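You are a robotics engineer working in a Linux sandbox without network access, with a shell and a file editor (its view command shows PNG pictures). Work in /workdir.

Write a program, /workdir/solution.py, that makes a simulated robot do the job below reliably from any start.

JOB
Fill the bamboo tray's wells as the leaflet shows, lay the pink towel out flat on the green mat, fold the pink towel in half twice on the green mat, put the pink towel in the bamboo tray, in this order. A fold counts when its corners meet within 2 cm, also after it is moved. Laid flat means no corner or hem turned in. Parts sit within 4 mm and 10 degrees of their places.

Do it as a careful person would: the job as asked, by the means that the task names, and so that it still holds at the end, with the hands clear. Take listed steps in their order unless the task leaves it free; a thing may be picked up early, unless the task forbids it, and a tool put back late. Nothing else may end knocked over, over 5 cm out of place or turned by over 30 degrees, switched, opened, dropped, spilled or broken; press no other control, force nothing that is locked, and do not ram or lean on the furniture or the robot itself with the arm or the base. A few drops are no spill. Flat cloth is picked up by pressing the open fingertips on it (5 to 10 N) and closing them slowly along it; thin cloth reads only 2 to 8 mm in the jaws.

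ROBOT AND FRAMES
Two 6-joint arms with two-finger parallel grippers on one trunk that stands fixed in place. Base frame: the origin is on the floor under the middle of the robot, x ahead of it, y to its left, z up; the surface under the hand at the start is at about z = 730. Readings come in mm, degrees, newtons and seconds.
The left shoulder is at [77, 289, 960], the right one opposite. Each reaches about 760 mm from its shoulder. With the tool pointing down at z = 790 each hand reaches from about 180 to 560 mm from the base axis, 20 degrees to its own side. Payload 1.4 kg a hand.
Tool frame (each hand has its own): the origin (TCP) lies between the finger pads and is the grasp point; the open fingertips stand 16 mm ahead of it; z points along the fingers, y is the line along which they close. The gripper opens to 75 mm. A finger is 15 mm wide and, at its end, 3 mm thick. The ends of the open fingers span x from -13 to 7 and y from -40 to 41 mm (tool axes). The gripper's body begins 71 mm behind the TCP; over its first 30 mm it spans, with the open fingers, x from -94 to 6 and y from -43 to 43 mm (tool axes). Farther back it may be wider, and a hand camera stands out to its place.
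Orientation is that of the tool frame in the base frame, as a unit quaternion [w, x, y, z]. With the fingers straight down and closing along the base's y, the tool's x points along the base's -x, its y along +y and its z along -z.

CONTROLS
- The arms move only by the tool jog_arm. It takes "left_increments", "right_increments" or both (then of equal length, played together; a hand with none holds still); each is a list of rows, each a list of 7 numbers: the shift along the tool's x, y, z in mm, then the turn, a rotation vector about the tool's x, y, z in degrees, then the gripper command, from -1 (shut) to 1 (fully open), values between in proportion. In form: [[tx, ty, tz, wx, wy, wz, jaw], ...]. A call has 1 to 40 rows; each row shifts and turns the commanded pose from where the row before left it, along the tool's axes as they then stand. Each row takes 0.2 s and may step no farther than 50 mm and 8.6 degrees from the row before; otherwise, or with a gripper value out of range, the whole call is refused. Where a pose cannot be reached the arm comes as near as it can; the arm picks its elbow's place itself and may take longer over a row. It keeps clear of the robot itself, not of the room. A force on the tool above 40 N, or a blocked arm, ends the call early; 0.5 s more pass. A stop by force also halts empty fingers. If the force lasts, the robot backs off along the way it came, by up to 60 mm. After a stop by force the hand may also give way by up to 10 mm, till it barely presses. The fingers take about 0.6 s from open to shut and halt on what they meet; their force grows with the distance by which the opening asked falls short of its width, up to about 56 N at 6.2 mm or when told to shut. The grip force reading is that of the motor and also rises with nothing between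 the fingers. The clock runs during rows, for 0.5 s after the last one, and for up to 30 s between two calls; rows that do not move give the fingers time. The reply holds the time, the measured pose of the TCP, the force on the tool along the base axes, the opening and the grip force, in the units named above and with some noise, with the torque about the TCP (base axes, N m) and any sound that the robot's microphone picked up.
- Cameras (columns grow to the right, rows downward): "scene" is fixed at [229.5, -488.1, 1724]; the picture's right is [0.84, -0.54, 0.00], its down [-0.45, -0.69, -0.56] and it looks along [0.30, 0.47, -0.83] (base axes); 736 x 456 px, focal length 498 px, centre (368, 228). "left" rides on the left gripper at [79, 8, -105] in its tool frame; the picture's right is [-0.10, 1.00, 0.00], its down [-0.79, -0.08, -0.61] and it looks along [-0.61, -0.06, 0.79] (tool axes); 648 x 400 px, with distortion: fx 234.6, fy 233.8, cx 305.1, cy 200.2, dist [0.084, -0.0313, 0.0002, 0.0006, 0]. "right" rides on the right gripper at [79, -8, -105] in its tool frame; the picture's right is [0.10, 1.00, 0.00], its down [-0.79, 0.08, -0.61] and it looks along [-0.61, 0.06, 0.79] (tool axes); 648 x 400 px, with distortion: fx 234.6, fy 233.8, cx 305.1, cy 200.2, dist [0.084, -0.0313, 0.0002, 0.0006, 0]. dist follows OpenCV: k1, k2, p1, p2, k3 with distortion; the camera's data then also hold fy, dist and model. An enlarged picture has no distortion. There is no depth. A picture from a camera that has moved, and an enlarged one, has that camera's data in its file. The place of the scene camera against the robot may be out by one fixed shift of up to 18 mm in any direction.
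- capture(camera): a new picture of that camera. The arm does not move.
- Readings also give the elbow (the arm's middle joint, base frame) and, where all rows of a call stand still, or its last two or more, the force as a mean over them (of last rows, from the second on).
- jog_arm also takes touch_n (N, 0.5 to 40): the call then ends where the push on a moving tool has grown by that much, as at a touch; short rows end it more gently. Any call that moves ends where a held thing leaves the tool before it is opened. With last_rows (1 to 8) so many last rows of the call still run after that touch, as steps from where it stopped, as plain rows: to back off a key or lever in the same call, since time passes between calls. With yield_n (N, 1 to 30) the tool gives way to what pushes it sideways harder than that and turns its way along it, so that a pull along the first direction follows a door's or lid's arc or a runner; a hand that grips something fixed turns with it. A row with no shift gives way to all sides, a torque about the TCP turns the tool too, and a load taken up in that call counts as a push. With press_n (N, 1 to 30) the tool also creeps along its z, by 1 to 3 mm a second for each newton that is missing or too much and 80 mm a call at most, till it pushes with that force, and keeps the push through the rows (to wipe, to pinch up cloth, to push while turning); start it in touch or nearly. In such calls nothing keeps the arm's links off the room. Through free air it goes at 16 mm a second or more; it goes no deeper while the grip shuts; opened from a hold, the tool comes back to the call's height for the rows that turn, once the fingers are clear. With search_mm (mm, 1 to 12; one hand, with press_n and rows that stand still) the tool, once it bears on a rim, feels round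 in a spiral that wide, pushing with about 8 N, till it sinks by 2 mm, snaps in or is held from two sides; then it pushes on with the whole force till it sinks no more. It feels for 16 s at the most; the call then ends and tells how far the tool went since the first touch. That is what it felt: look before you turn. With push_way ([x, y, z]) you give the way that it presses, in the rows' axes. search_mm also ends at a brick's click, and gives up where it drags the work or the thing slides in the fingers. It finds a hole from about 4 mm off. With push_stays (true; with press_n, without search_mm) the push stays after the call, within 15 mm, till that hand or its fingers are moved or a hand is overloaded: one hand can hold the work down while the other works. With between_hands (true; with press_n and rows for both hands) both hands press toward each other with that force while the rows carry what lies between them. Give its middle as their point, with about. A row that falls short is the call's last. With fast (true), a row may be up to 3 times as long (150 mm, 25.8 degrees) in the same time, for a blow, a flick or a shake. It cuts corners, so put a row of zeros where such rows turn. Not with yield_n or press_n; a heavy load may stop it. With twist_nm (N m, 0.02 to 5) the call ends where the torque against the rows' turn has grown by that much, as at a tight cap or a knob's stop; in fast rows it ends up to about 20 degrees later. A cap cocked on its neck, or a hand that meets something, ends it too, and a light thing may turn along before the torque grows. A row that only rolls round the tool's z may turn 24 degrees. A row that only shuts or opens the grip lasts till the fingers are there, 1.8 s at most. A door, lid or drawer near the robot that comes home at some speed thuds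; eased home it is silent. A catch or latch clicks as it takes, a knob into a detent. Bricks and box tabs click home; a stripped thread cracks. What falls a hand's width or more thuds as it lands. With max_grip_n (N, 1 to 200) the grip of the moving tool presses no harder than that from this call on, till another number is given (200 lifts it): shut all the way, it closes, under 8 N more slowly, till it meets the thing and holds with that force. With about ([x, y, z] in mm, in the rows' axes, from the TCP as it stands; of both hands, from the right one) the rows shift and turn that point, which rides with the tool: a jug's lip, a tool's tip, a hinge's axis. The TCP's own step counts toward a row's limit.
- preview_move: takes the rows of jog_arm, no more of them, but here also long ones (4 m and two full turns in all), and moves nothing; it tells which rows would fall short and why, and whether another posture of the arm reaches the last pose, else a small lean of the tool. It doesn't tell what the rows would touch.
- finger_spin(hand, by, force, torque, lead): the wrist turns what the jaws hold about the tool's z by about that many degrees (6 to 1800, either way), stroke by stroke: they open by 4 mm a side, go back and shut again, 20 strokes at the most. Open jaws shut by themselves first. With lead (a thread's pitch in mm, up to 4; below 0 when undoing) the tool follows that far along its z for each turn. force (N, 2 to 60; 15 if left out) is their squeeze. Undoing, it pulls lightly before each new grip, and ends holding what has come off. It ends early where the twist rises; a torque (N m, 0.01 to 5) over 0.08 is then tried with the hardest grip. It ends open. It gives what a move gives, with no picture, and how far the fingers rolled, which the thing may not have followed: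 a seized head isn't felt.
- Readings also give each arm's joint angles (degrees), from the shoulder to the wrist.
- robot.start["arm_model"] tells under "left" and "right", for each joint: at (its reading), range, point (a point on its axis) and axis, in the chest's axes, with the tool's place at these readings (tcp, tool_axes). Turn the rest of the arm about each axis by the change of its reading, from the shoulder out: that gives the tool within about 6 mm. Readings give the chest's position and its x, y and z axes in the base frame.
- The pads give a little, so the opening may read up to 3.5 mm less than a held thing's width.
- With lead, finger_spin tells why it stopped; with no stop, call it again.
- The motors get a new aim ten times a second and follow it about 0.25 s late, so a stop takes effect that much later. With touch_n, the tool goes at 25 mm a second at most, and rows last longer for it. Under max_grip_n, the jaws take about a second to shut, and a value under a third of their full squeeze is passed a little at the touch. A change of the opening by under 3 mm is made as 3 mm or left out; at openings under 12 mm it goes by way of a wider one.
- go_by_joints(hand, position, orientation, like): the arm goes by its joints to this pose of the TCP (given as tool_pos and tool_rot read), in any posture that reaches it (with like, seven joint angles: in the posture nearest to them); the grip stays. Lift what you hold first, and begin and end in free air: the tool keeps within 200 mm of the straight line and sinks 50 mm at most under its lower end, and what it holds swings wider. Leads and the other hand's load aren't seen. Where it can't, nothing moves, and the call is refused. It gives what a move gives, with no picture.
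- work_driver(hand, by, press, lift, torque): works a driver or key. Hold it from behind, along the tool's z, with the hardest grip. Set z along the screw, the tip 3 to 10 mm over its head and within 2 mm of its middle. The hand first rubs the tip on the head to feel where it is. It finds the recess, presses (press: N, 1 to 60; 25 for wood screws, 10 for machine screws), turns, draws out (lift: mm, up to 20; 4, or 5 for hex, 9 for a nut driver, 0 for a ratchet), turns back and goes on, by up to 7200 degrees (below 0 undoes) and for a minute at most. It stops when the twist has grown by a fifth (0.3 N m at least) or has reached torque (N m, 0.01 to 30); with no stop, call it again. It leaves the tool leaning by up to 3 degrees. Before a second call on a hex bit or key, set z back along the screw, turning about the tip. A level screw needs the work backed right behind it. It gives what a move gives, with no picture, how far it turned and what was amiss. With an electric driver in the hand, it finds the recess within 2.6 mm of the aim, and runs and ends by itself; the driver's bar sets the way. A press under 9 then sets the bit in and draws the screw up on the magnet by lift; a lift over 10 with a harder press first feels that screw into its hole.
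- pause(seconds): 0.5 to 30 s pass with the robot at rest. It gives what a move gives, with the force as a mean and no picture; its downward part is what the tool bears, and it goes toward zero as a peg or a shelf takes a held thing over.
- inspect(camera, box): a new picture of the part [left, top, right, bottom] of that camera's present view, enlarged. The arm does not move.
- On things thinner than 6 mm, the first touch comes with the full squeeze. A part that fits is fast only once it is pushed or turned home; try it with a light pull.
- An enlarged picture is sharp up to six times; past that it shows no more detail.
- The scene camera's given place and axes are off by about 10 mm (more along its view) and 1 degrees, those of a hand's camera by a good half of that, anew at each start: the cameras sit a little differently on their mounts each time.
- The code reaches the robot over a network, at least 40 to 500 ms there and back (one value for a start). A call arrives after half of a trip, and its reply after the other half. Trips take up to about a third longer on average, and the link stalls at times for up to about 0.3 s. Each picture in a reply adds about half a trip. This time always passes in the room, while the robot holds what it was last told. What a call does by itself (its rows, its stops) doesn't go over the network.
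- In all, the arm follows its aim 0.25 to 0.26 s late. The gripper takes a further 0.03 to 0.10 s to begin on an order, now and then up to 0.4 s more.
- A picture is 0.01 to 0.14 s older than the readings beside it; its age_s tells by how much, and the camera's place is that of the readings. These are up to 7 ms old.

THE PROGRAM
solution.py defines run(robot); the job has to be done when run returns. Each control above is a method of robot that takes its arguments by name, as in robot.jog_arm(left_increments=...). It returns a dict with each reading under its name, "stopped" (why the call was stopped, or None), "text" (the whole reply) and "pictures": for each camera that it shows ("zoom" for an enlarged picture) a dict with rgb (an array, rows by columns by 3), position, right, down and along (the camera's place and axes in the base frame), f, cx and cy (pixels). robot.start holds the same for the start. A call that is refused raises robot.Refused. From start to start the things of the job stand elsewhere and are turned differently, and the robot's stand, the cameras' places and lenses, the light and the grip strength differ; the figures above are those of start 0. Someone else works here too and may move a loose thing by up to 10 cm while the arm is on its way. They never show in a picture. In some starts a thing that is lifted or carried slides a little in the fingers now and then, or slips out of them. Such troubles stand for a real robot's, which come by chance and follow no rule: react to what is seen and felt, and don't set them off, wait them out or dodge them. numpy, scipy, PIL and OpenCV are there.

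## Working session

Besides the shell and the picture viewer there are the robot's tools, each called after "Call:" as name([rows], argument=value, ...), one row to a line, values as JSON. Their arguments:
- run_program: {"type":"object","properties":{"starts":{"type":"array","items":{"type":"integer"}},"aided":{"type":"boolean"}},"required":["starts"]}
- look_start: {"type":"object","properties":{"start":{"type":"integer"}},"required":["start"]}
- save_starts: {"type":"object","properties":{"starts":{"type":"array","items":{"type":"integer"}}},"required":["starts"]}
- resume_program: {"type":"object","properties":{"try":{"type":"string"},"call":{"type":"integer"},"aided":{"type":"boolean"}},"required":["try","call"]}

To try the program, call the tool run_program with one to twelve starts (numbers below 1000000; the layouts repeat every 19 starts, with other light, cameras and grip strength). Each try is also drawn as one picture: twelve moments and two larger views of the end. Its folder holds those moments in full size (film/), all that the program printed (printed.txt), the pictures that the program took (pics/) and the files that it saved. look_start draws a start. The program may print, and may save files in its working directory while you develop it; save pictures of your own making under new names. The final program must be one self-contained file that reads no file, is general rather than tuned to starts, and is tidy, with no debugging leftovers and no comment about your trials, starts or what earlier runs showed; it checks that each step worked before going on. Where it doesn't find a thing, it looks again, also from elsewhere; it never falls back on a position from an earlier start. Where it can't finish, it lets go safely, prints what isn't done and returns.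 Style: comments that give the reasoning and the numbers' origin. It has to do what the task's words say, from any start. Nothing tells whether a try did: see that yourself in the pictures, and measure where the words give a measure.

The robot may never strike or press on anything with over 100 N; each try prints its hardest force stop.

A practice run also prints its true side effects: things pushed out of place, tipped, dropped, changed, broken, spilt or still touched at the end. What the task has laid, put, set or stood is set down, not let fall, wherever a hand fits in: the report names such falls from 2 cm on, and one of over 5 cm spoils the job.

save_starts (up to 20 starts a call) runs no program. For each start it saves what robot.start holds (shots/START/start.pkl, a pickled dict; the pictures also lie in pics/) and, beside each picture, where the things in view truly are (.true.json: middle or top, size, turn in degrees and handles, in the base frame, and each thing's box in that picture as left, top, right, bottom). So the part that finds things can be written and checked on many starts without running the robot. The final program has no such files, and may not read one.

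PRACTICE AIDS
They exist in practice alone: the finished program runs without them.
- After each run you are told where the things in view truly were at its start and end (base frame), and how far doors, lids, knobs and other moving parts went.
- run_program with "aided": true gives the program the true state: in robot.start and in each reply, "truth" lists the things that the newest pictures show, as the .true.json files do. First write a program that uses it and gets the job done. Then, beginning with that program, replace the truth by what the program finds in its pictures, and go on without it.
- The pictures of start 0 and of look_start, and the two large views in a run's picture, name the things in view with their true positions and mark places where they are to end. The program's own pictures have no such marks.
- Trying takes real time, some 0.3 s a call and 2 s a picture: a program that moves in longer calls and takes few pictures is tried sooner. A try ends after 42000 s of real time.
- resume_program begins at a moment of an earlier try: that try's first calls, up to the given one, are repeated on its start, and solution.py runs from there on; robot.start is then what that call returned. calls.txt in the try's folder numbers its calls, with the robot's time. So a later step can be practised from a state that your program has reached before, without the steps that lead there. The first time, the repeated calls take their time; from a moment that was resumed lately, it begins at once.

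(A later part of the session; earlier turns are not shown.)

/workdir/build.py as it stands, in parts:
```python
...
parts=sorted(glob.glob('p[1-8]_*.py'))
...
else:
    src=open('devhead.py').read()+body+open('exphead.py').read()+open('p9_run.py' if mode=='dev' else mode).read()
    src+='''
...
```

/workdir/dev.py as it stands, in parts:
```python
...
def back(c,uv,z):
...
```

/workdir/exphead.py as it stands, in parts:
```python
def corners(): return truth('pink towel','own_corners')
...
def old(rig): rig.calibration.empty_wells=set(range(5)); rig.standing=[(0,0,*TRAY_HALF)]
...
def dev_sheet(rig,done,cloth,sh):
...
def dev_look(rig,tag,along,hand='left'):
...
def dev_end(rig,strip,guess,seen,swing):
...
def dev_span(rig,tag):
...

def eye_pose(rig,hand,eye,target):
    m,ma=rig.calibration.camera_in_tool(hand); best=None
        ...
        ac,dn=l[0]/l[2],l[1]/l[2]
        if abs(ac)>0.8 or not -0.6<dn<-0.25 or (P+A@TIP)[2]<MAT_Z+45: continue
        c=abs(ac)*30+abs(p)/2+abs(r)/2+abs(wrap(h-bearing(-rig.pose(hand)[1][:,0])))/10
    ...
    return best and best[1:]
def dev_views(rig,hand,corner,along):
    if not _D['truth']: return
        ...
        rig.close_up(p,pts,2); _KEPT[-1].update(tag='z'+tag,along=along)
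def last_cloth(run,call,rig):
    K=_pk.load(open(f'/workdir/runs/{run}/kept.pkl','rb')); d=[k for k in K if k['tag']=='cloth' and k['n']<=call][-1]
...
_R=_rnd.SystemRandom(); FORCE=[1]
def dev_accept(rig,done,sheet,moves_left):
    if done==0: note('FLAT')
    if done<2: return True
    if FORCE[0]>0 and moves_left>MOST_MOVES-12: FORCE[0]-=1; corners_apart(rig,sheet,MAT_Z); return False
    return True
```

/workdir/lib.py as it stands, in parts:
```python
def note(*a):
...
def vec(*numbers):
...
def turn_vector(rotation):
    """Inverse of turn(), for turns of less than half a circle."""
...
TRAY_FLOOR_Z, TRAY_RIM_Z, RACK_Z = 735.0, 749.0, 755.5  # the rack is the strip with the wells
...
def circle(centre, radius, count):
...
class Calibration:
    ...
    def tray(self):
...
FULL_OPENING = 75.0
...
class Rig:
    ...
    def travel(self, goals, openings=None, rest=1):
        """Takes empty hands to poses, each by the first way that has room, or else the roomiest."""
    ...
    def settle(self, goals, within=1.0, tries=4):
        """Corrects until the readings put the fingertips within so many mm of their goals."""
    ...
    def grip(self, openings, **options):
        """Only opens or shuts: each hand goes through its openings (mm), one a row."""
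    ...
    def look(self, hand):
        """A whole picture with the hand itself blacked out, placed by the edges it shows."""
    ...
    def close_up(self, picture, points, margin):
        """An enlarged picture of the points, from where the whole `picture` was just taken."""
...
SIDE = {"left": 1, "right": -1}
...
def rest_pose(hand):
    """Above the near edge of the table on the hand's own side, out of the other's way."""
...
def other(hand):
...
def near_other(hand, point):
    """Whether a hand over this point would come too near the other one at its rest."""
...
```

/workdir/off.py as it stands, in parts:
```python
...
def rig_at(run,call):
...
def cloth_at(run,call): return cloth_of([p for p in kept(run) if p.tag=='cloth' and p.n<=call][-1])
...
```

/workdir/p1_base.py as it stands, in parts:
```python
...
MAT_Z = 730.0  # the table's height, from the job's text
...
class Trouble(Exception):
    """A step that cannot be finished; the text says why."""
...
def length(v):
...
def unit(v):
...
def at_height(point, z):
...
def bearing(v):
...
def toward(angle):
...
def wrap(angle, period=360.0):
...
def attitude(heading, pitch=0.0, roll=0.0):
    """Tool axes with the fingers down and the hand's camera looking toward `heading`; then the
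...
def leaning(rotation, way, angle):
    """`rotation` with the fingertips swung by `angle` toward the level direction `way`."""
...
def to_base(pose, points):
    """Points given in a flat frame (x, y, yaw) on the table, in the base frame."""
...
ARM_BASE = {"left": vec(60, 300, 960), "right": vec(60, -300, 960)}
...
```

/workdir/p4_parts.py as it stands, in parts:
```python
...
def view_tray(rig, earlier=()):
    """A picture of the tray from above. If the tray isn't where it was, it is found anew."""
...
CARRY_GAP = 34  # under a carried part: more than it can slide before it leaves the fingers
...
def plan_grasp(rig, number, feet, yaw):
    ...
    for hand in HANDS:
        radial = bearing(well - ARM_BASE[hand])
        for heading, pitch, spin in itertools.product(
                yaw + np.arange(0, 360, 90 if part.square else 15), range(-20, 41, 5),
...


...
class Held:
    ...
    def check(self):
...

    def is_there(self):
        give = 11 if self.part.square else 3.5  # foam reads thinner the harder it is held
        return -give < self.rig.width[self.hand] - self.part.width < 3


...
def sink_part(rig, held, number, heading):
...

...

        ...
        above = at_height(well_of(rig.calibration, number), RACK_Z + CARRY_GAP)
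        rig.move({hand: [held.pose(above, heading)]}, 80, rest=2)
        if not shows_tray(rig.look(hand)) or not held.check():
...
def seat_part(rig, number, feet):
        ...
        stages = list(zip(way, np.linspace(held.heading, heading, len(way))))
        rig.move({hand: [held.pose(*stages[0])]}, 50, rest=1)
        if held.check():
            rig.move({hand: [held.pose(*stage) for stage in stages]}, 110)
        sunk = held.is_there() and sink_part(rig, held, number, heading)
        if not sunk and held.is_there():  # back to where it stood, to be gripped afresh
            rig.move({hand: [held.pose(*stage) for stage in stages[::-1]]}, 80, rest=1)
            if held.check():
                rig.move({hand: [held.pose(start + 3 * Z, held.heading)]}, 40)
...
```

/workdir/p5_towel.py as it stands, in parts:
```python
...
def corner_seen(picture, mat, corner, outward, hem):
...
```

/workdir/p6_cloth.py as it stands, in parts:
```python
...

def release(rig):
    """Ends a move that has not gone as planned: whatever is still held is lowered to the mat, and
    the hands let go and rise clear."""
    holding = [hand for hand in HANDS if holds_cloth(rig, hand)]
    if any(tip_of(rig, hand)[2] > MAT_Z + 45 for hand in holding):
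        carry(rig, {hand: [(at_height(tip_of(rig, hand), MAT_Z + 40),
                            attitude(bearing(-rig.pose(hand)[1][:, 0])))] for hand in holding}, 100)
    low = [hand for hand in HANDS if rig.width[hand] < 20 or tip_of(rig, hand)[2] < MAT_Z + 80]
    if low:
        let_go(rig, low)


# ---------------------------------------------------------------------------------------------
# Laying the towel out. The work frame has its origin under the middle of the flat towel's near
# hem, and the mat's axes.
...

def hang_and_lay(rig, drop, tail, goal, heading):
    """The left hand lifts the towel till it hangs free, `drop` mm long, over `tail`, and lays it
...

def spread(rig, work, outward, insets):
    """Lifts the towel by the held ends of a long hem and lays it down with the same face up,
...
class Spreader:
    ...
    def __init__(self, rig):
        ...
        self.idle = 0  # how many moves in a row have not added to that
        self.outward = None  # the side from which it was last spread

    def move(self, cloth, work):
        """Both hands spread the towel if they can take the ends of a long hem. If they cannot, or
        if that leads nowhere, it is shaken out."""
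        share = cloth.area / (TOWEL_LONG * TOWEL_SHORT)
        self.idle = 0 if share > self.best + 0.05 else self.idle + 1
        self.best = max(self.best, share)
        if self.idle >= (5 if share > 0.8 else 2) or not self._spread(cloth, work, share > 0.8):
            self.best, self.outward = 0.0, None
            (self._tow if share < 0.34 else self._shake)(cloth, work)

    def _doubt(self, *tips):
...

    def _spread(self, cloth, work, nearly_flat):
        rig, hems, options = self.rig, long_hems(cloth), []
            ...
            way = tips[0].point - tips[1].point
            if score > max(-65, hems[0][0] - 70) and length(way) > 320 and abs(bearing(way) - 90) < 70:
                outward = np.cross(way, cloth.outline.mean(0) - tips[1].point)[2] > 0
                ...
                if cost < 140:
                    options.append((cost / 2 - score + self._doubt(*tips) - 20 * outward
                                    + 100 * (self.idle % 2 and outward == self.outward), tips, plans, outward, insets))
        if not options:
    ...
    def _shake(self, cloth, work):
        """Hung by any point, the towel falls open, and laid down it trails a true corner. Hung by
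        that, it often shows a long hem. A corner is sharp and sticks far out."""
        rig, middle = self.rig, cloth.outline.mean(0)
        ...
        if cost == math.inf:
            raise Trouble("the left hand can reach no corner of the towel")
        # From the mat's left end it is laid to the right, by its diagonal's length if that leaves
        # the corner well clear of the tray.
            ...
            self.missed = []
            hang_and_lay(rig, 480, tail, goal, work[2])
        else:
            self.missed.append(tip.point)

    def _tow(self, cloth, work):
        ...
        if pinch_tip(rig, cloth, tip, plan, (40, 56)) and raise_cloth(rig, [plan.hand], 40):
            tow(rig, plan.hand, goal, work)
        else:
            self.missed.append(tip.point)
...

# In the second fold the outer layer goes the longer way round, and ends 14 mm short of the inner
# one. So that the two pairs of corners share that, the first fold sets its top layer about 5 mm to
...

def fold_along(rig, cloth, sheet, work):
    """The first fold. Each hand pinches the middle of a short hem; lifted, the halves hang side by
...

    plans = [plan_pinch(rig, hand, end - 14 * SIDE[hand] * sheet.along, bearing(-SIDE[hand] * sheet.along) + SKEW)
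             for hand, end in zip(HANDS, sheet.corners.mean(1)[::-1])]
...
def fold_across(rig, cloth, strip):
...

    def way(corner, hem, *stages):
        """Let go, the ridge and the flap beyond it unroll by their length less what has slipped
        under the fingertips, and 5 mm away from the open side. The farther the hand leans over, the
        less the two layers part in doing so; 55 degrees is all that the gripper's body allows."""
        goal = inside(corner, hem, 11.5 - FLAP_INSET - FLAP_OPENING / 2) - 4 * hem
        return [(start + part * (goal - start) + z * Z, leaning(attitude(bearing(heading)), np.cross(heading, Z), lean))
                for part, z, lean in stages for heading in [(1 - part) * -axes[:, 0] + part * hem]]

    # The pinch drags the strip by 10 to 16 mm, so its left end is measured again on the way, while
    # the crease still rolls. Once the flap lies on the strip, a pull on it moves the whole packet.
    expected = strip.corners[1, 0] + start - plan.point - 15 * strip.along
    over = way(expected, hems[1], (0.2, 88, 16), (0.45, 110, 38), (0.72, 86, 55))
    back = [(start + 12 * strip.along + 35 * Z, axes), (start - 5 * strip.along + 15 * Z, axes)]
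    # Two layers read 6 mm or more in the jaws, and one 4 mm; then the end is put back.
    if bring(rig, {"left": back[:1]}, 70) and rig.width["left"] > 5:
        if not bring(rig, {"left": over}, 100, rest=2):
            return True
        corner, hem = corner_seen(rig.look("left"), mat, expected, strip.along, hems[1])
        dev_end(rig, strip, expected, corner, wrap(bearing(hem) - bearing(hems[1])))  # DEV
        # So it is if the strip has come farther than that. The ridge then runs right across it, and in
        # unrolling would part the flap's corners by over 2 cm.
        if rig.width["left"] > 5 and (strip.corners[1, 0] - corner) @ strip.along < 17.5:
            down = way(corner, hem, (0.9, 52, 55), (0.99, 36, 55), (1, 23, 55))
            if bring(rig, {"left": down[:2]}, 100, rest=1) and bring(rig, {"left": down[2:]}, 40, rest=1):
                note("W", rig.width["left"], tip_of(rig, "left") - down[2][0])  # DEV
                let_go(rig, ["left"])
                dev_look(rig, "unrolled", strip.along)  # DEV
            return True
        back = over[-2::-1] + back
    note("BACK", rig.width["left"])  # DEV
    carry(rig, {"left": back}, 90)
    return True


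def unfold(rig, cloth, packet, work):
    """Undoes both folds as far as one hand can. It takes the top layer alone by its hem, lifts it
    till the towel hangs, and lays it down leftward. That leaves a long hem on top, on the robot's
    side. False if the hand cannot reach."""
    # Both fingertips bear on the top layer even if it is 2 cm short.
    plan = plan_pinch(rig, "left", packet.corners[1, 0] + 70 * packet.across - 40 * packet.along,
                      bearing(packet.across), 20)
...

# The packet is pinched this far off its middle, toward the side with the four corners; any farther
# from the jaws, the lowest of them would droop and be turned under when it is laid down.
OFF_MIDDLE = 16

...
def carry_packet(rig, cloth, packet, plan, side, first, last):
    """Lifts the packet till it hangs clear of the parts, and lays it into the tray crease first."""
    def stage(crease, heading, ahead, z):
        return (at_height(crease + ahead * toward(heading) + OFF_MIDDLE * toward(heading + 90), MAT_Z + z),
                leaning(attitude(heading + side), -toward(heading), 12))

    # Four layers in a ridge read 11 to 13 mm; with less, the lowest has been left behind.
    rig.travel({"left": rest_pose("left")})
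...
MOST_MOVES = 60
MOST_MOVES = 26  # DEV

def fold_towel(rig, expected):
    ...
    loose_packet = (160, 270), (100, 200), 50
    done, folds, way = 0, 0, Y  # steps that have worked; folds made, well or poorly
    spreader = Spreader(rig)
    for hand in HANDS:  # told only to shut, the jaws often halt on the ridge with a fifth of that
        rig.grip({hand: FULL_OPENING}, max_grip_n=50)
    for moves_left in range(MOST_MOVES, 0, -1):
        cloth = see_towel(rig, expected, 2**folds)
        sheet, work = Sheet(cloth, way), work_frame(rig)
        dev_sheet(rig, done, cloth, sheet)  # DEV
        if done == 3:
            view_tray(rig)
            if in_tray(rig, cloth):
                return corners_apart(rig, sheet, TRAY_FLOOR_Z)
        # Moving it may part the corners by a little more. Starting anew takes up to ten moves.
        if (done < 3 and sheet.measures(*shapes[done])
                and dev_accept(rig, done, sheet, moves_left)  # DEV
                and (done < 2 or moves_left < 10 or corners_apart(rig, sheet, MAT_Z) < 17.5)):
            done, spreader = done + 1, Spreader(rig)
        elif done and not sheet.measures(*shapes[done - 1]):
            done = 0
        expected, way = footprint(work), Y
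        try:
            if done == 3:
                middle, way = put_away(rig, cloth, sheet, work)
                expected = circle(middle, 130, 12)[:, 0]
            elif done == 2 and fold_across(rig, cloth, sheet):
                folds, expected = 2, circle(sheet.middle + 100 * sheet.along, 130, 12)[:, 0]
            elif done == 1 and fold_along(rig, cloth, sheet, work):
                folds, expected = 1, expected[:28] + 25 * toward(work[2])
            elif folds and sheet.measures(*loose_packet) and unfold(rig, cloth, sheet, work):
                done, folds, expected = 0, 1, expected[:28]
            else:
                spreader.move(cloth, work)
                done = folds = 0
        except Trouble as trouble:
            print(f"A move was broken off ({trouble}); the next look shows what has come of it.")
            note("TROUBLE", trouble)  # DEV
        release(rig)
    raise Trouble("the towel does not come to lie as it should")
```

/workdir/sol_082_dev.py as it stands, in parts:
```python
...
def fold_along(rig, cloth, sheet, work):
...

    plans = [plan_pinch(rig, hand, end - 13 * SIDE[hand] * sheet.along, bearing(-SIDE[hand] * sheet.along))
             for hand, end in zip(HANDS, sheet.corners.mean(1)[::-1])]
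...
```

```bash
cd /workdir; cp p4_parts.py p4_104.txt; cp p5_towel.py p5_104.txt; cp exphead.py exphead_104.txt; python - <<'E'
import re
def sub(path, old, new, count=1):
    s=open(path).read(); assert s.count(old)>=1, (path, old[:60]); open(path,'w').write(s.replace(old,new,count))
P='p4_parts.py'
sub(P,'''        radial = bearing(well - ARM_BASE[hand])
''','''        # A part that could not be made out from close by is approached from another side.
        radial = bearing(well - ARM_BASE[hand]) + (0, 50, -50)[len(rig.missed[number]) % 3]
''')
sub(P,'''    def is_there(self):
''','''    def carried(self, foot, heading):
        """pose() for a foot that is to keep CARRY_GAP off the ground. What the part has already slid
        is taken from that gap, since the arm may not reach any higher."""
        slid = length(self.foot_in_tool) - self.part.hold
        return self.pose(foot - np.clip(slid, 0, CARRY_GAP - 14) * Z, heading)

    def is_there(self):
''')
sub(P,"rig.move({hand: [held.pose(above, heading)]}, 80, rest=2)","rig.move({hand: [held.carried(above, heading)]}, 80, rest=2)")
sub(P,'''        rig.move({hand: [held.pose(*stages[0])]}, 50, rest=1)
        if held.check():
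            rig.move({hand: [held.pose(*stage) for stage in stages]}, 110)
        sunk = held.is_there() and sink_part(rig, held, number, heading)
        if not sunk and held.is_there():  # back to where it stood, to be gripped afresh
            rig.move({hand: [held.pose(*stage) for stage in stages[::-1]]}, 80, rest=1)
''','''        rig.move({hand: [held.carried(*stages[0])]}, 50, rest=1)
        if held.check():
            rig.move({hand: [held.carried(*stage) for stage in stages]}, 110)
        try:
            sunk = held.is_there() and sink_part(rig, held, number, heading)
        except Trouble as trouble:
            print(f"The {held.part.name} is gripped anew ({trouble}).")
        if not sunk and held.is_there():  # back to where it stood, to be gripped afresh
            rig.move({hand: [held.carried(*stage) for stage in stages[::-1]]}, 80, rest=1)
''')

P='p6_cloth.py'
s=open(P).read()
# hang_and_lay for either hand
a=s.index('def hang_and_lay'); b=s.index('def spread(')
s=s[:a]+'''def hang_and_lay(rig, hand, over, drop, tail, goal, heading):
    """Lifts the towel by way of the point `over` till it hangs free, `drop` mm long, above `tail`,
    and lays it down from there to the goal. Its end grazes the mat at first, and so trails instead
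    of curling under."""
    def way(*stages):
        return [(tail + part * (goal - tail) + z * Z, attitude(heading)) for part, z in stages]

    halfway = over, attitude((bearing(-rig.pose(hand)[1][:, 0]) + heading) / 2)
    if (raise_cloth(rig, [hand], 60)
            and bring(rig, {hand: [halfway, *way((0, drop + 40))]}, 150, rest=4)
            and dev_span(rig, "hung")  # DEV
            and bring(rig, {hand: way((0, drop + 5), (0.27, 0.85 * drop), (0.66, 0.41 * drop), (0.9, 50), (1, 16))},
                      130, rest=1)):
        let_go(rig, [hand], 40)


'''+s[b:]
s=s.replace('''            hang_and_lay(rig, 480, tail, goal, work[2])
        else:
            self.missed.append(tip.point)
''','''            hang_and_lay(rig, "left", (plan.point + tail) / 2 + 290 * Z, 480, tail, goal, work[2])
        else:
            self.missed.append(tip.point)
        return True
''')
s=s.replace('''            raise Trouble("the left hand can reach no corner of the towel")
''','''            return False
''')
s=s.replace('''        that, it often shows a long hem. A corner is sharp and sticks far out."""''','''        that, it often shows a long hem. A corner is sharp and sticks far out. False if the left hand
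        can reach none."""''')
s=s.replace('''        self.outward = None  # the side from which it was last spread

    def move(self, cloth, work):
        """Both hands spread the towel if they can take the ends of a long hem. If they cannot, or
        if that leads nowhere, it is shaken out."""''','''        self.outward = None  # the side from which it was last spread
        self.towed = False

    def move(self, cloth, work, doubled):
        """Both hands spread the towel if they can take the ends of a long hem. If they cannot, or
        if that leads nowhere, it is shaken out; a heap is towed, but only once, as more would just
        crumple it. `doubled` tells that the far side is known to be a crease."""''')
s=s.replace('''        if self.idle >= (5 if share > 0.8 else 2) or not self._spread(cloth, work, share > 0.8):
            self.best, self.outward = 0.0, None
            (self._tow if share < 0.34 else self._shake)(cloth, work)
''','''        if self.idle >= (5 if share > 0.8 else 2) or not self._spread(cloth, work, share > 0.8, doubled):
            self.best, self.outward = 0.0, None
            if (share < 0.34 and not self.towed) or not self._shake(cloth, work):
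                self._tow(cloth, work)
''')
s=s.replace("def _spread(self, cloth, work, nearly_flat):","def _spread(self, cloth, work, nearly_flat, doubled):")
s=s.replace("if score > max(-65, hems[0][0] - 70) and","if score > max(-75, hems[0][0] - 70 - 60 * doubled) and")
s=s.replace("self._doubt(*tips) - 20 * outward\n","self._doubt(*tips) + (150 if doubled else -20) * outward\n")
s=s.replace('''            tow(rig, plan.hand, goal, work)
''','''            self.towed = True
            tow(rig, plan.hand, goal, work)
''')
# no skew
a=s.index('# In the second fold the outer layer goes the longer way round'); b=s.index('def fold_along')
s=s[:a]+s[b:]
s=s.replace("bearing(-SIDE[hand] * sheet.along) + SKEW)","bearing(-SIDE[hand] * sheet.along))")
# flip
a=s.index('    def way(corner, hem, *stages):'); b=s.index('# The packet is pinched this far off')
s=s[:a]+'''    def way(corner, hem, *stages):
        """Let go, the ridge and the flap beyond it unroll by their length less what has slipped
        under the fingertips. The farther the hand leans over, the less the two layers part in doing
        so; 55 degrees is all that the gripper's body allows at the table."""
        goal = inside(corner, hem, 11.5 - FLAP_INSET - FLAP_OPENING / 2)
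        return [(start + part * (goal - start) + z * Z, leaning(attitude(bearing(heading)), np.cross(heading, Z), lean))
                for part, z, lean in stages for heading in [(1 - part) * -axes[:, 0] + part * hem]]

    # Two layers read 6 mm or more in the jaws, and one 4 mm; then the end is put back.
    if not (bring(rig, {"left": [(start + 12 * strip.along + 35 * Z, axes)]}, 70) and rig.width["left"] > 5):
        note("BACK", rig.width["left"])  # DEV
        carry(rig, {"left": [(start - 5 * strip.along + 15 * Z, axes)]}, 90)
        return True
    # The pinch drags the strip by about 15 mm, so its left end is measured when the hand is nearly there.
    corner = strip.corners[1, 0] + start - plan.point - 15 * strip.along
    if bring(rig, {"left": way(corner, hems[1], (0.2, 88, 16), (0.45, 110, 38), (0.75, 82, 55),
                               (0.9, 52, 55), (0.99, 36, 55))}, 100, rest=2):
        guess = corner  # DEV
        corner, hem = corner_seen(rig.look("left"), mat, corner, strip.along, hems[1])
        dev_end(rig, strip, guess, corner, wrap(bearing(hem) - bearing(hems[1])))  # DEV
        down, = way(corner, hem, (1, 23, 55))
        if bring(rig, {"left": [down]}, 40, rest=1):
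            rig.settle({"left": within_reach(rig, "left", *down)}, 2, 2)
            note("W", rig.width["left"], tip_of(rig, "left") - down[0])  # DEV
            let_go(rig, ["left"])
            dev_look(rig, "unrolled", strip.along)  # DEV
    return True


def unfold(rig, cloth, packet, work):
    """Undoes both folds as far as one hand can, be the packet on the mat or in the tray. It takes
    the top layer alone by its hem, lifts it till the towel hangs, and lays it down leftward. That
    leaves a long hem on top. False if neither hand can."""
    # Both fingertips bear on the top layer even if it is 2 cm short.
    point = packet.corners[1, 0] + 70 * packet.across - 40 * packet.along
    plan = min((plan_pinch(rig, hand, point, bearing(packet.across) + half, 20)
                for hand in HANDS for half in (0, 180) if not near_other(hand, point)),
               key=lambda plan: plan.cost + 25 * (plan.hand == "right") + 25 * (
                   plan.cost < math.inf and plan.axes[:, 0] @ packet.across > 0))
    if plan.cost == math.inf:
        return False
    hand = plan.hand
    rig.travel({other(hand): rest_pose(other(hand))})
    for opening in (30, 35, 28, 42):
        if pinch(rig, cloth, plan._replace(point=at_height(point, cloth.z)), opening, 7, 200) and rig.width[hand] < 5.5:
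            break
        release(rig)
    else:
        return False
    # The towel hangs 365 mm from the jaws. The right hand reaches less far to the left, and has to
    # lift it clear of the parts first.
    note("UNDO w", rig.width[hand], hand)  # DEV
    tail, goal = to_base(work, [(90, -190, MAT_Z), (90, 175, MAT_Z)] if hand == "left"
                         else [(240, -185, MAT_Z), (50, 125, MAT_Z)])
    over = packet.corners[0].mean(0) + (200 if hand == "left" else 450) * Z
    hang_and_lay(rig, hand, over, 365, tail, goal, bearing(goal - tail) - 90)
    return True


'''+s[b:]
s=s.replace("OFF_MIDDLE = 16","OFF_MIDDLE = 13")
s=s.replace('''    def stage(crease, heading, ahead, z):
        return (at_height(crease + ahead * toward(heading) + OFF_MIDDLE * toward(heading + 90), MAT_Z + z),
''','''    def stage(crease, heading, ahead, z):
        """Hanging, the packet swings its crease under the jaws and a little beyond."""
        aside = OFF_MIDDLE * (1.3 * ahead / 155 - 0.3)
        return (at_height(crease + ahead * toward(heading) + aside * toward(heading + 90), MAT_Z + z),
''')
a=s.index('    done, folds, way = 0, 0, Y')
s=s[:a]+'''    done, folds, way = 0, 0, Y  # steps that have worked; folds made, well or poorly
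    spreader = Spreader(rig)
    for hand in HANDS:  # told only to shut, the jaws often halt on the ridge with a fifth of that
        rig.grip({hand: FULL_OPENING}, max_grip_n=50)
    for moves_left in range(MOST_MOVES, 0, -1):
        cloth = see_towel(rig, expected, 2**folds)
        sheet, work = Sheet(cloth, way), work_frame(rig)
        dev_sheet(rig, done, cloth, sheet)  # DEV
        hurry = moves_left < 10  # starting anew takes up to ten moves
        if done == 3:
            view_tray(rig)
        if done == 3 and tray_gap(rig, [sheet.middle]) == 0:
            apart = dev_apart(rig, sheet, TRAY_FLOOR_Z, moves_left)
            if in_tray(rig, cloth) and (apart < 20 or hurry):
                return apart
            done = 0
        # Moving it may part the corners by a little more.
        elif (done < 3 and sheet.measures(*shapes[done])
              and (done < 2 or dev_apart(rig, sheet, MAT_Z, moves_left) < 17.5 or hurry)):
            if done == 0: note("FLAT")  # DEV
            done, spreader = done + 1, Spreader(rig)
        elif done and not sheet.measures(*shapes[done - 1]):
            done = 0
        expected, way = footprint(work), Y
        try:
            if done == 3:
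                middle, way = put_away(rig, cloth, sheet, work)
                expected = circle(middle, 130, 12)[:, 0]
            elif done == 2 and fold_across(rig, cloth, sheet):
                folds, expected = 2, circle(sheet.middle + 100 * sheet.along, 130, 12)[:, 0]
            elif done == 1 and fold_along(rig, cloth, sheet, work):
                folds, expected = 1, expected[:28] + 25 * toward(work[2])
            elif folds and sheet.measures(*loose_packet) and unfold(rig, cloth, sheet, work):
                done, folds, expected = 0, 1, expected[:28]
            else:
                spreader.move(cloth, work, folds == 1)
                done = folds = 0
        except Trouble as trouble:
            print(f"A move was broken off ({trouble}); the next look shows what has come of it.")
            note("TROUBLE", trouble)  # DEV
        release(rig)
    raise Trouble("the towel does not come to lie as it should")
'''
s=s.replace("MOST_MOVES = 26  # DEV","MOST_MOVES = 24  # DEV")
open(P,'w').write(s)

s=open('exphead.py').read()
a=s.index('def dev_views'); b=s.index('def last_cloth')
s=s[:a]+'''def dev_views(rig,corner,along,floor):
    corner=at_height(corner,floor+12); across=np.cross(along,Z); d=unit(along-across); corner=corner-8*d
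    for tag,out,up in (('T',30,230),('M',75,225),('B',130,220)):
        opts=[(h,eye_pose(rig,h,corner+out*d+up*Z,corner)) for h in (HANDS if floor==MAT_Z else HANDS[::-1]) if not near_other(h,corner)]
        opts=[o for o in opts if o[1] is not None]
        if not opts: note('noview',tag); continue
        hand,pose=opts[0]
        rig.travel({hand:pose,other(hand):rest_pose(other(hand))},{hand:75},rest=2)
        p=rig.look(hand); _KEPT[-1].update(tag='v'+tag,along=along)
        pts=[corner+a*along+b*across+z*Z for a in(-55,28) for b in(-28,55) for z in(-12,14)]
        rig.close_up(p,pts,2); _KEPT[-1].update(tag='z'+tag,along=along,floor=floor,corner=corner)
def dev_apart(rig,sheet,floor,moves_left):
    dev_views(rig,sheet.corners[1,0],sheet.along,floor)
    P=corners()[:,:2]; m=max(length(a-b) for a in P for b in P); note('GAP',m)
    if floor>MAT_Z and FORCE[0]>0 and moves_left>=12: FORCE[0]-=1; return 30
    return m
'''+s[b:]
s=s.replace("if abs(ac)>0.8 or not -0.6<dn<-0.25 or","if abs(ac)>0.9 or not -0.62<dn<-0.3 or")
a=s.index('def dev_accept'); s=s[:a]
open('exphead.py','w').write(s)
E
python build.py dev; sed -n 1,144p p1_base.py
```

```text
import collections
import itertools
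import math

import cv2
import numpy as np
from scipy import ndimage, stats
from scipy.sparse import csgraph

# ---------------------------------------------------------------------------------------------
# Geometry. Millimetres, degrees and newtons; base frame unless a name says otherwise.
# ---------------------------------------------------------------------------------------------

HANDS = ("left", "right")
X, Y, Z = np.eye(3)
MAT_Z = 730.0  # the table's height, from the job's text
TIP_AHEAD = 16.0  # the fingertips stand this far ahead of the TCP, from the job's text


class Trouble(Exception):
    """A step that cannot be finished; the text says why."""


def vec(*numbers):
    return np.array(numbers, float)


def length(v):
    return np.linalg.norm(v, axis=-1)


def unit(v):
    return v / (length(v)[..., None] + 1e-9)


def at_height(point, z):
    return vec(point[0], point[1], z)


def bearing(v):
    return math.degrees(math.atan2(v[1], v[0]))


def toward(angle):
    return vec(math.cos(math.radians(angle)), math.sin(math.radians(angle)), 0)


def wrap(angle, period=360.0):
    return (angle + period / 2) % period - period / 2


def ramp(x, zero, one):
    """0 at `zero`, 1 at `one`, linear between and flat outside."""
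    return np.clip((x - zero) / (one - zero), 0, 1)


def turn(rotation_vector):
    return cv2.Rodrigues(np.radians(np.asarray(rotation_vector, float)))[0]


def turn_vector(rotation):
    """Inverse of turn(), for turns of less than half a circle."""
    axis = (rotation - rotation.T)[[2, 0, 1], [1, 2, 0]] / 2
    return unit(axis) * math.degrees(math.atan2(length(axis), (np.trace(rotation) - 1) / 2))


def from_quaternion(q):
    angle = 2 * math.atan2(length(vec(*q[1:])), q[0])
    return turn(unit(vec(*q[1:])) * math.degrees(angle))


def attitude(heading, pitch=0.0, roll=0.0):
    """Tool axes with the fingers down and the hand's camera looking toward `heading`; then the
    fingertips are swung forward by `pitch` and toward the tool's +y by `roll`."""
    return turn(Z * heading) @ turn(Y * -pitch) @ turn(X * roll) @ np.diag([-1.0, 1.0, -1.0])


def leaning(rotation, way, angle):
    """`rotation` with the fingertips swung by `angle` toward the level direction `way`."""
    return turn(np.cross(unit(at_height(way, 0)), Z) * angle) @ rotation


def to_base(pose, points):
    """Points given in a flat frame (x, y, yaw) on the table, in the base frame."""
    return np.asarray(points, float) @ turn(Z * pose[2]).T + at_height(pose, 0)


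def from_base(pose, points):
    return (np.asarray(points, float) - at_height(pose, 0)) @ turn(Z * pose[2])


# ---------------------------------------------------------------------------------------------
# The arms. The links are the distances between the joint points of robot.start["arm_model"].
# ---------------------------------------------------------------------------------------------

ARM_BASE = {"left": vec(60, 300, 960), "right": vec(60, -300, 960)}
BEAM_FRONT, BEAM_TOP = 135.0, 900.0  # the beam that carries the arms
SHOULDER_OUT, UPPER_ARM, FOREARM, WRIST_LINK = 20.0, 264.0, vec(-60, 0, 245), 74.0
WRIST_TO_TCP = vec(44, 0, 166.2)
CAMERA_AT = {"left": vec(79, 8, -105), "right": vec(79, -8, -105)}
# The joints' ranges less a few degrees for the calibration offsets. The elbow is straight at 14
# degrees and is kept well short of that, where the arm would be weak along its length.
JOINT_LOW = vec(-135, -80, 26, -85, -80, -113)
JOINT_HIGH = vec(135, 110, 160, 85, 80, 113)


def forward(hand, q):
    """The TCP's place and axes at these joint angles."""
    axes = turn(Z * q[0])
    place = ARM_BASE[hand] + axes[:, 0] * SHOULDER_OUT
    for angle, link in zip(q[1:4], (Z * UPPER_ARM, FOREARM, Z * WRIST_LINK)):
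        axes = axes @ turn(Y * angle)
        place = place + axes @ link
    axes = axes @ turn(X * q[4]) @ turn(Z * q[5])
    return place + axes @ WRIST_TO_TCP, axes


def inverse(hand, place, axes):
    """Joint angles for a pose, elbow up; a pose too far away gives a straight elbow."""
    wrist = place - axes @ WRIST_TO_TCP - ARM_BASE[hand]
    yaw = bearing(wrist)
    m = turn(Z * -yaw) @ axes
    pitch = math.atan2(m[0, 2], m[2, 2]) % (2 * math.pi)
    out = math.hypot(wrist[0], wrist[1]) - SHOULDER_OUT - WRIST_LINK * math.sin(pitch)
    up = wrist[2] - WRIST_LINK * math.cos(pitch)
    forearm = math.hypot(FOREARM[0], FOREARM[2])
    bend = math.acos(max(-1, min(1, (out**2 + up**2 - UPPER_ARM**2 - forearm**2)
                                 / (2 * UPPER_ARM * forearm))))
    shoulder = math.atan2(out, up) - math.atan2(forearm * math.sin(bend),
                                                UPPER_ARM + forearm * math.cos(bend))
    elbow = bend - math.atan2(FOREARM[0], FOREARM[2])
    side, roll = math.asin(max(-1, min(1, -m[1, 2]))), math.atan2(m[1, 0], m[1, 1])
    return vec(yaw, *np.degrees([shoulder, elbow, pitch - shoulder - elbow, side, roll]))


def joint_room(q):
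    """Degrees to the nearest joint limit; below zero the pose is out of reach."""
    return float(np.minimum(q - JOINT_LOW, JOINT_HIGH - q).min())


def behind_beam(points, eye):
    """Whether the beam hides the points from a camera at `eye`."""
    part = np.clip((BEAM_TOP + 5 - points[..., 2]) / (eye[2] - points[..., 2]), 0, 1)
    return points[..., 0] + part * (eye[0] - points[..., 0]) < BEAM_FRONT + 12
```

```bash
cd /workdir; cat > t80.py <<'E'
import glob,re,numpy as np,lib
from lib import *
from off import *
src=open('exphead.py').read(); a=src.index('def eye_pose'); b=src.index('def dev_views'); exec(src[a:b])
seen=set()
for f in sorted(glob.glob('runs/095_*/log.txt')+glob.glob('runs/10[124]_*/log.txt')):
    run=f.split('/')[1]; st=int(run.split('start')[1])%19
    L=[l for l in open(f) if 'INTRAY' in l]
    if not L or st in seen: continue
    v=[float(x) for x in L[-1].split()[3:7]]
    if min(v)<-160: continue
    seen.add(st); call=int(L[-1].split()[0][1:]); rig=rig_at(run,call); cloth=cloth_at(run,call)
    tray=rig.calibration.tray; packet=Sheet(cloth,toward(tray[2]+90)); work=work_frame(rig)
    point = packet.corners[1, 0] + 70 * packet.across - 40 * packet.along
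    plans=[plan_pinch(rig, hand, point, bearing(packet.across) + half, 20) for hand in HANDS for half in (0, 180) if not near_other(hand, point)]
    plan=min(plans,key=lambda plan: plan.cost + 25 * (plan.hand == "right") + 25 * (plan.cost < math.inf and plan.axes[:, 0] @ packet.across > 0))
    out=f'{st:2d} {[(p.hand[0],p.cost) for p in plans]}'
    if plan.cost<1e9:
        hand=plan.hand
        tail, goal = to_base(work, [(90, -190, MAT_Z), (90, 175, MAT_Z)] if hand == "left" else [(240, -185, MAT_Z), (50, 125, MAT_Z)])
        over = packet.corners[0].mean(0) + (200 if hand == "left" else 450) * Z
        h0=bearing(-plan.axes[:,0]); h=bearing(goal-tail)-90
        way=[(over,attitude((h0+h)/2))]+[(tail+p*(goal-tail)+z*Z,attitude(h)) for p,z in ((0,405),(0,370),(.27,310),(.66,150),(.9,50),(1,16))]
        out+=f' {hand} h0 {h0:.0f}'
        for p,A in way:
            try: P=within_reach(rig,hand,p,A); out+=f' {length(turn_vector(A.T@P[1])):.0f}'
            except Trouble: out+=' X'
    c=at_height(packet.corners[1,0],747); d=unit(packet.along-packet.across); c=c-8*d
    out+=' views '+' '.join(''.join(h[0] for h in HANDS if eye_pose(rig,h,c+o*d+u*Z,c) is not None) or '-' for o,u in ((30,230),(75,225),(130,220)))
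    print(out)
E
python t80.py
```

```text
 0 [('l', inf), ('l', inf), ('r', 0.0), ('r', 0.0)] right h0 -93 40 50 45 35 25 27 32 views r r r
 1 [('l', 25.0), ('l', inf), ('r', 0.0), ('r', 0.0)] left h0 -91 10 32 25 10 0 0 0 views lr lr lr
 4 [('r', inf), ('r', 5.0)] right h0 -3 42 50 42 37 27 32 37 views r r r
 7 [('l', inf), ('l', inf), ('r', 0.0), ('r', 0.0)] right h0 -80 40 52 47 40 32 35 40 views lr lr l
 8 [('l', inf), ('l', inf), ('r', 12.0), ('r', 5.0)] right h0 130 65 67 62 60 62 X X views r r r
12 [('r', 0.0), ('r', 0.0)] right h0 -91 42 45 40 32 22 25 30 views r r r
13 [('r', 0.0), ('r', 0.0)] right h0 -95 54 45 40 32 22 25 30 views lr lr lr
14 [('l', inf), ('l', inf), ('r', 0.0), ('r', 0.0)] right h0 -96 37 47 42 35 30 35 40 views lr lr l
17 [('l', inf), ('l', inf), ('r', 0.0), ('r', 0.0)] right h0 -91 42 50 45 37 27 27 32 views r r -
 2 [('r', 0.0), ('r', 0.0)] right h0 -99 42 45 37 30 22 25 30 views r r r
 3 [('l', inf), ('l', inf), ('r', 0.0), ('r', 0.0)] right h0 -90 40 50 42 35 25 27 32 views r r r
11 [('l', inf), ('l', inf), ('r', 0.0), ('r', 0.0)] right h0 -88 42 47 42 35 25 27 30 views lr lr lr
 9 [('r', 0.0), ('r', 0.0)] right h0 -89 42 45 40 32 22 25 30 views r r r
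10 [('r', 0.0), ('r', 0.0)] right h0 -91 52 47 40 32 22 25 30 views lr lr lr
15 [('r', 0.0), ('r', 0.0)] right h0 -91 42 45 40 32 22 25 30 views r r r
16 [('l', inf), ('l', inf), ('r', 0.0), ('r', 0.0)] right h0 -97 40 45 40 32 22 27 30 views lr lr lr
18 [('l', 30.0), ('l', inf), ('r', 5.0), ('r', 0.0)] left h0 -99 10 35 27 15 0 0 0 views lr lr lr
```

```bash
cd /workdir; python - <<'E'
P='p6_cloth.py'
s=open(P).read()
a=s.index('    # The towel hangs 365 mm from the jaws.'); b=s.index('    hang_and_lay(rig, hand, over, 365')
s=s[:a]+'''    # The towel hangs 365 mm from the jaws; from the tray it is first lifted clear of the parts.
    # The right hand reaches to y = 270.
    note("UNDO w", rig.width[hand], hand)  # DEV
    over = packet.corners[0].mean(0) + (200 if tray_gap(rig, [point]) else 450) * Z
    tail, goal = to_base(work, [(90, -190, MAT_Z), (90, 175, MAT_Z)] if hand == "left"
                         else [(240, -185, MAT_Z), (50, min(125, 270 - work[1]), MAT_Z)])
'''+s[b:]
a=s.index('def release(rig):'); b=s.index('    low = [hand for hand in HANDS if rig.width[hand] < 20')
s=s[:a]+'''def release(rig):
    """Ends a move that has not gone as planned: whatever is still held is lowered to the mat, well
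    within reach and clear of the tray, and the hands let go and rise clear."""
    def way_down(hand):
        here = tip_of(rig, hand)
        spots = [at_height(here + vec(x, y, 0), MAT_Z + 40) for x in range(0, -250, -25) for y in range(0, 400, 25)]
        spot = min(spots, key=lambda spot: length(spot - here) + 10 * (
            max(0, 70 - tray_gap(rig, [spot])) + max(0, length((spot - ARM_BASE[hand])[:2]) - 540) + max(0, 270 - spot[0])))
        return [(point, attitude(bearing(-rig.pose(hand)[1][:, 0]))) for point in (at_height(spot, here[2]), spot)]

    holding = [hand for hand in HANDS if holds_cloth(rig, hand)]
    if any(tip_of(rig, hand)[2] > MAT_Z + 45 for hand in holding):
        carry(rig, {hand: way_down(hand) for hand in holding}, 100)
'''+s[b:]
open(P,'w').write(s)
E
python build.py dev; cp p6_cloth.py p6_105.txt; grep -n "FORCE" exphead.py
```

```text
132:    if floor>MAT_Z and FORCE[0]>0 and moves_left>=12: FORCE[0]-=1; return 30
145:_R=_rnd.SystemRandom(); FORCE=[1]
```

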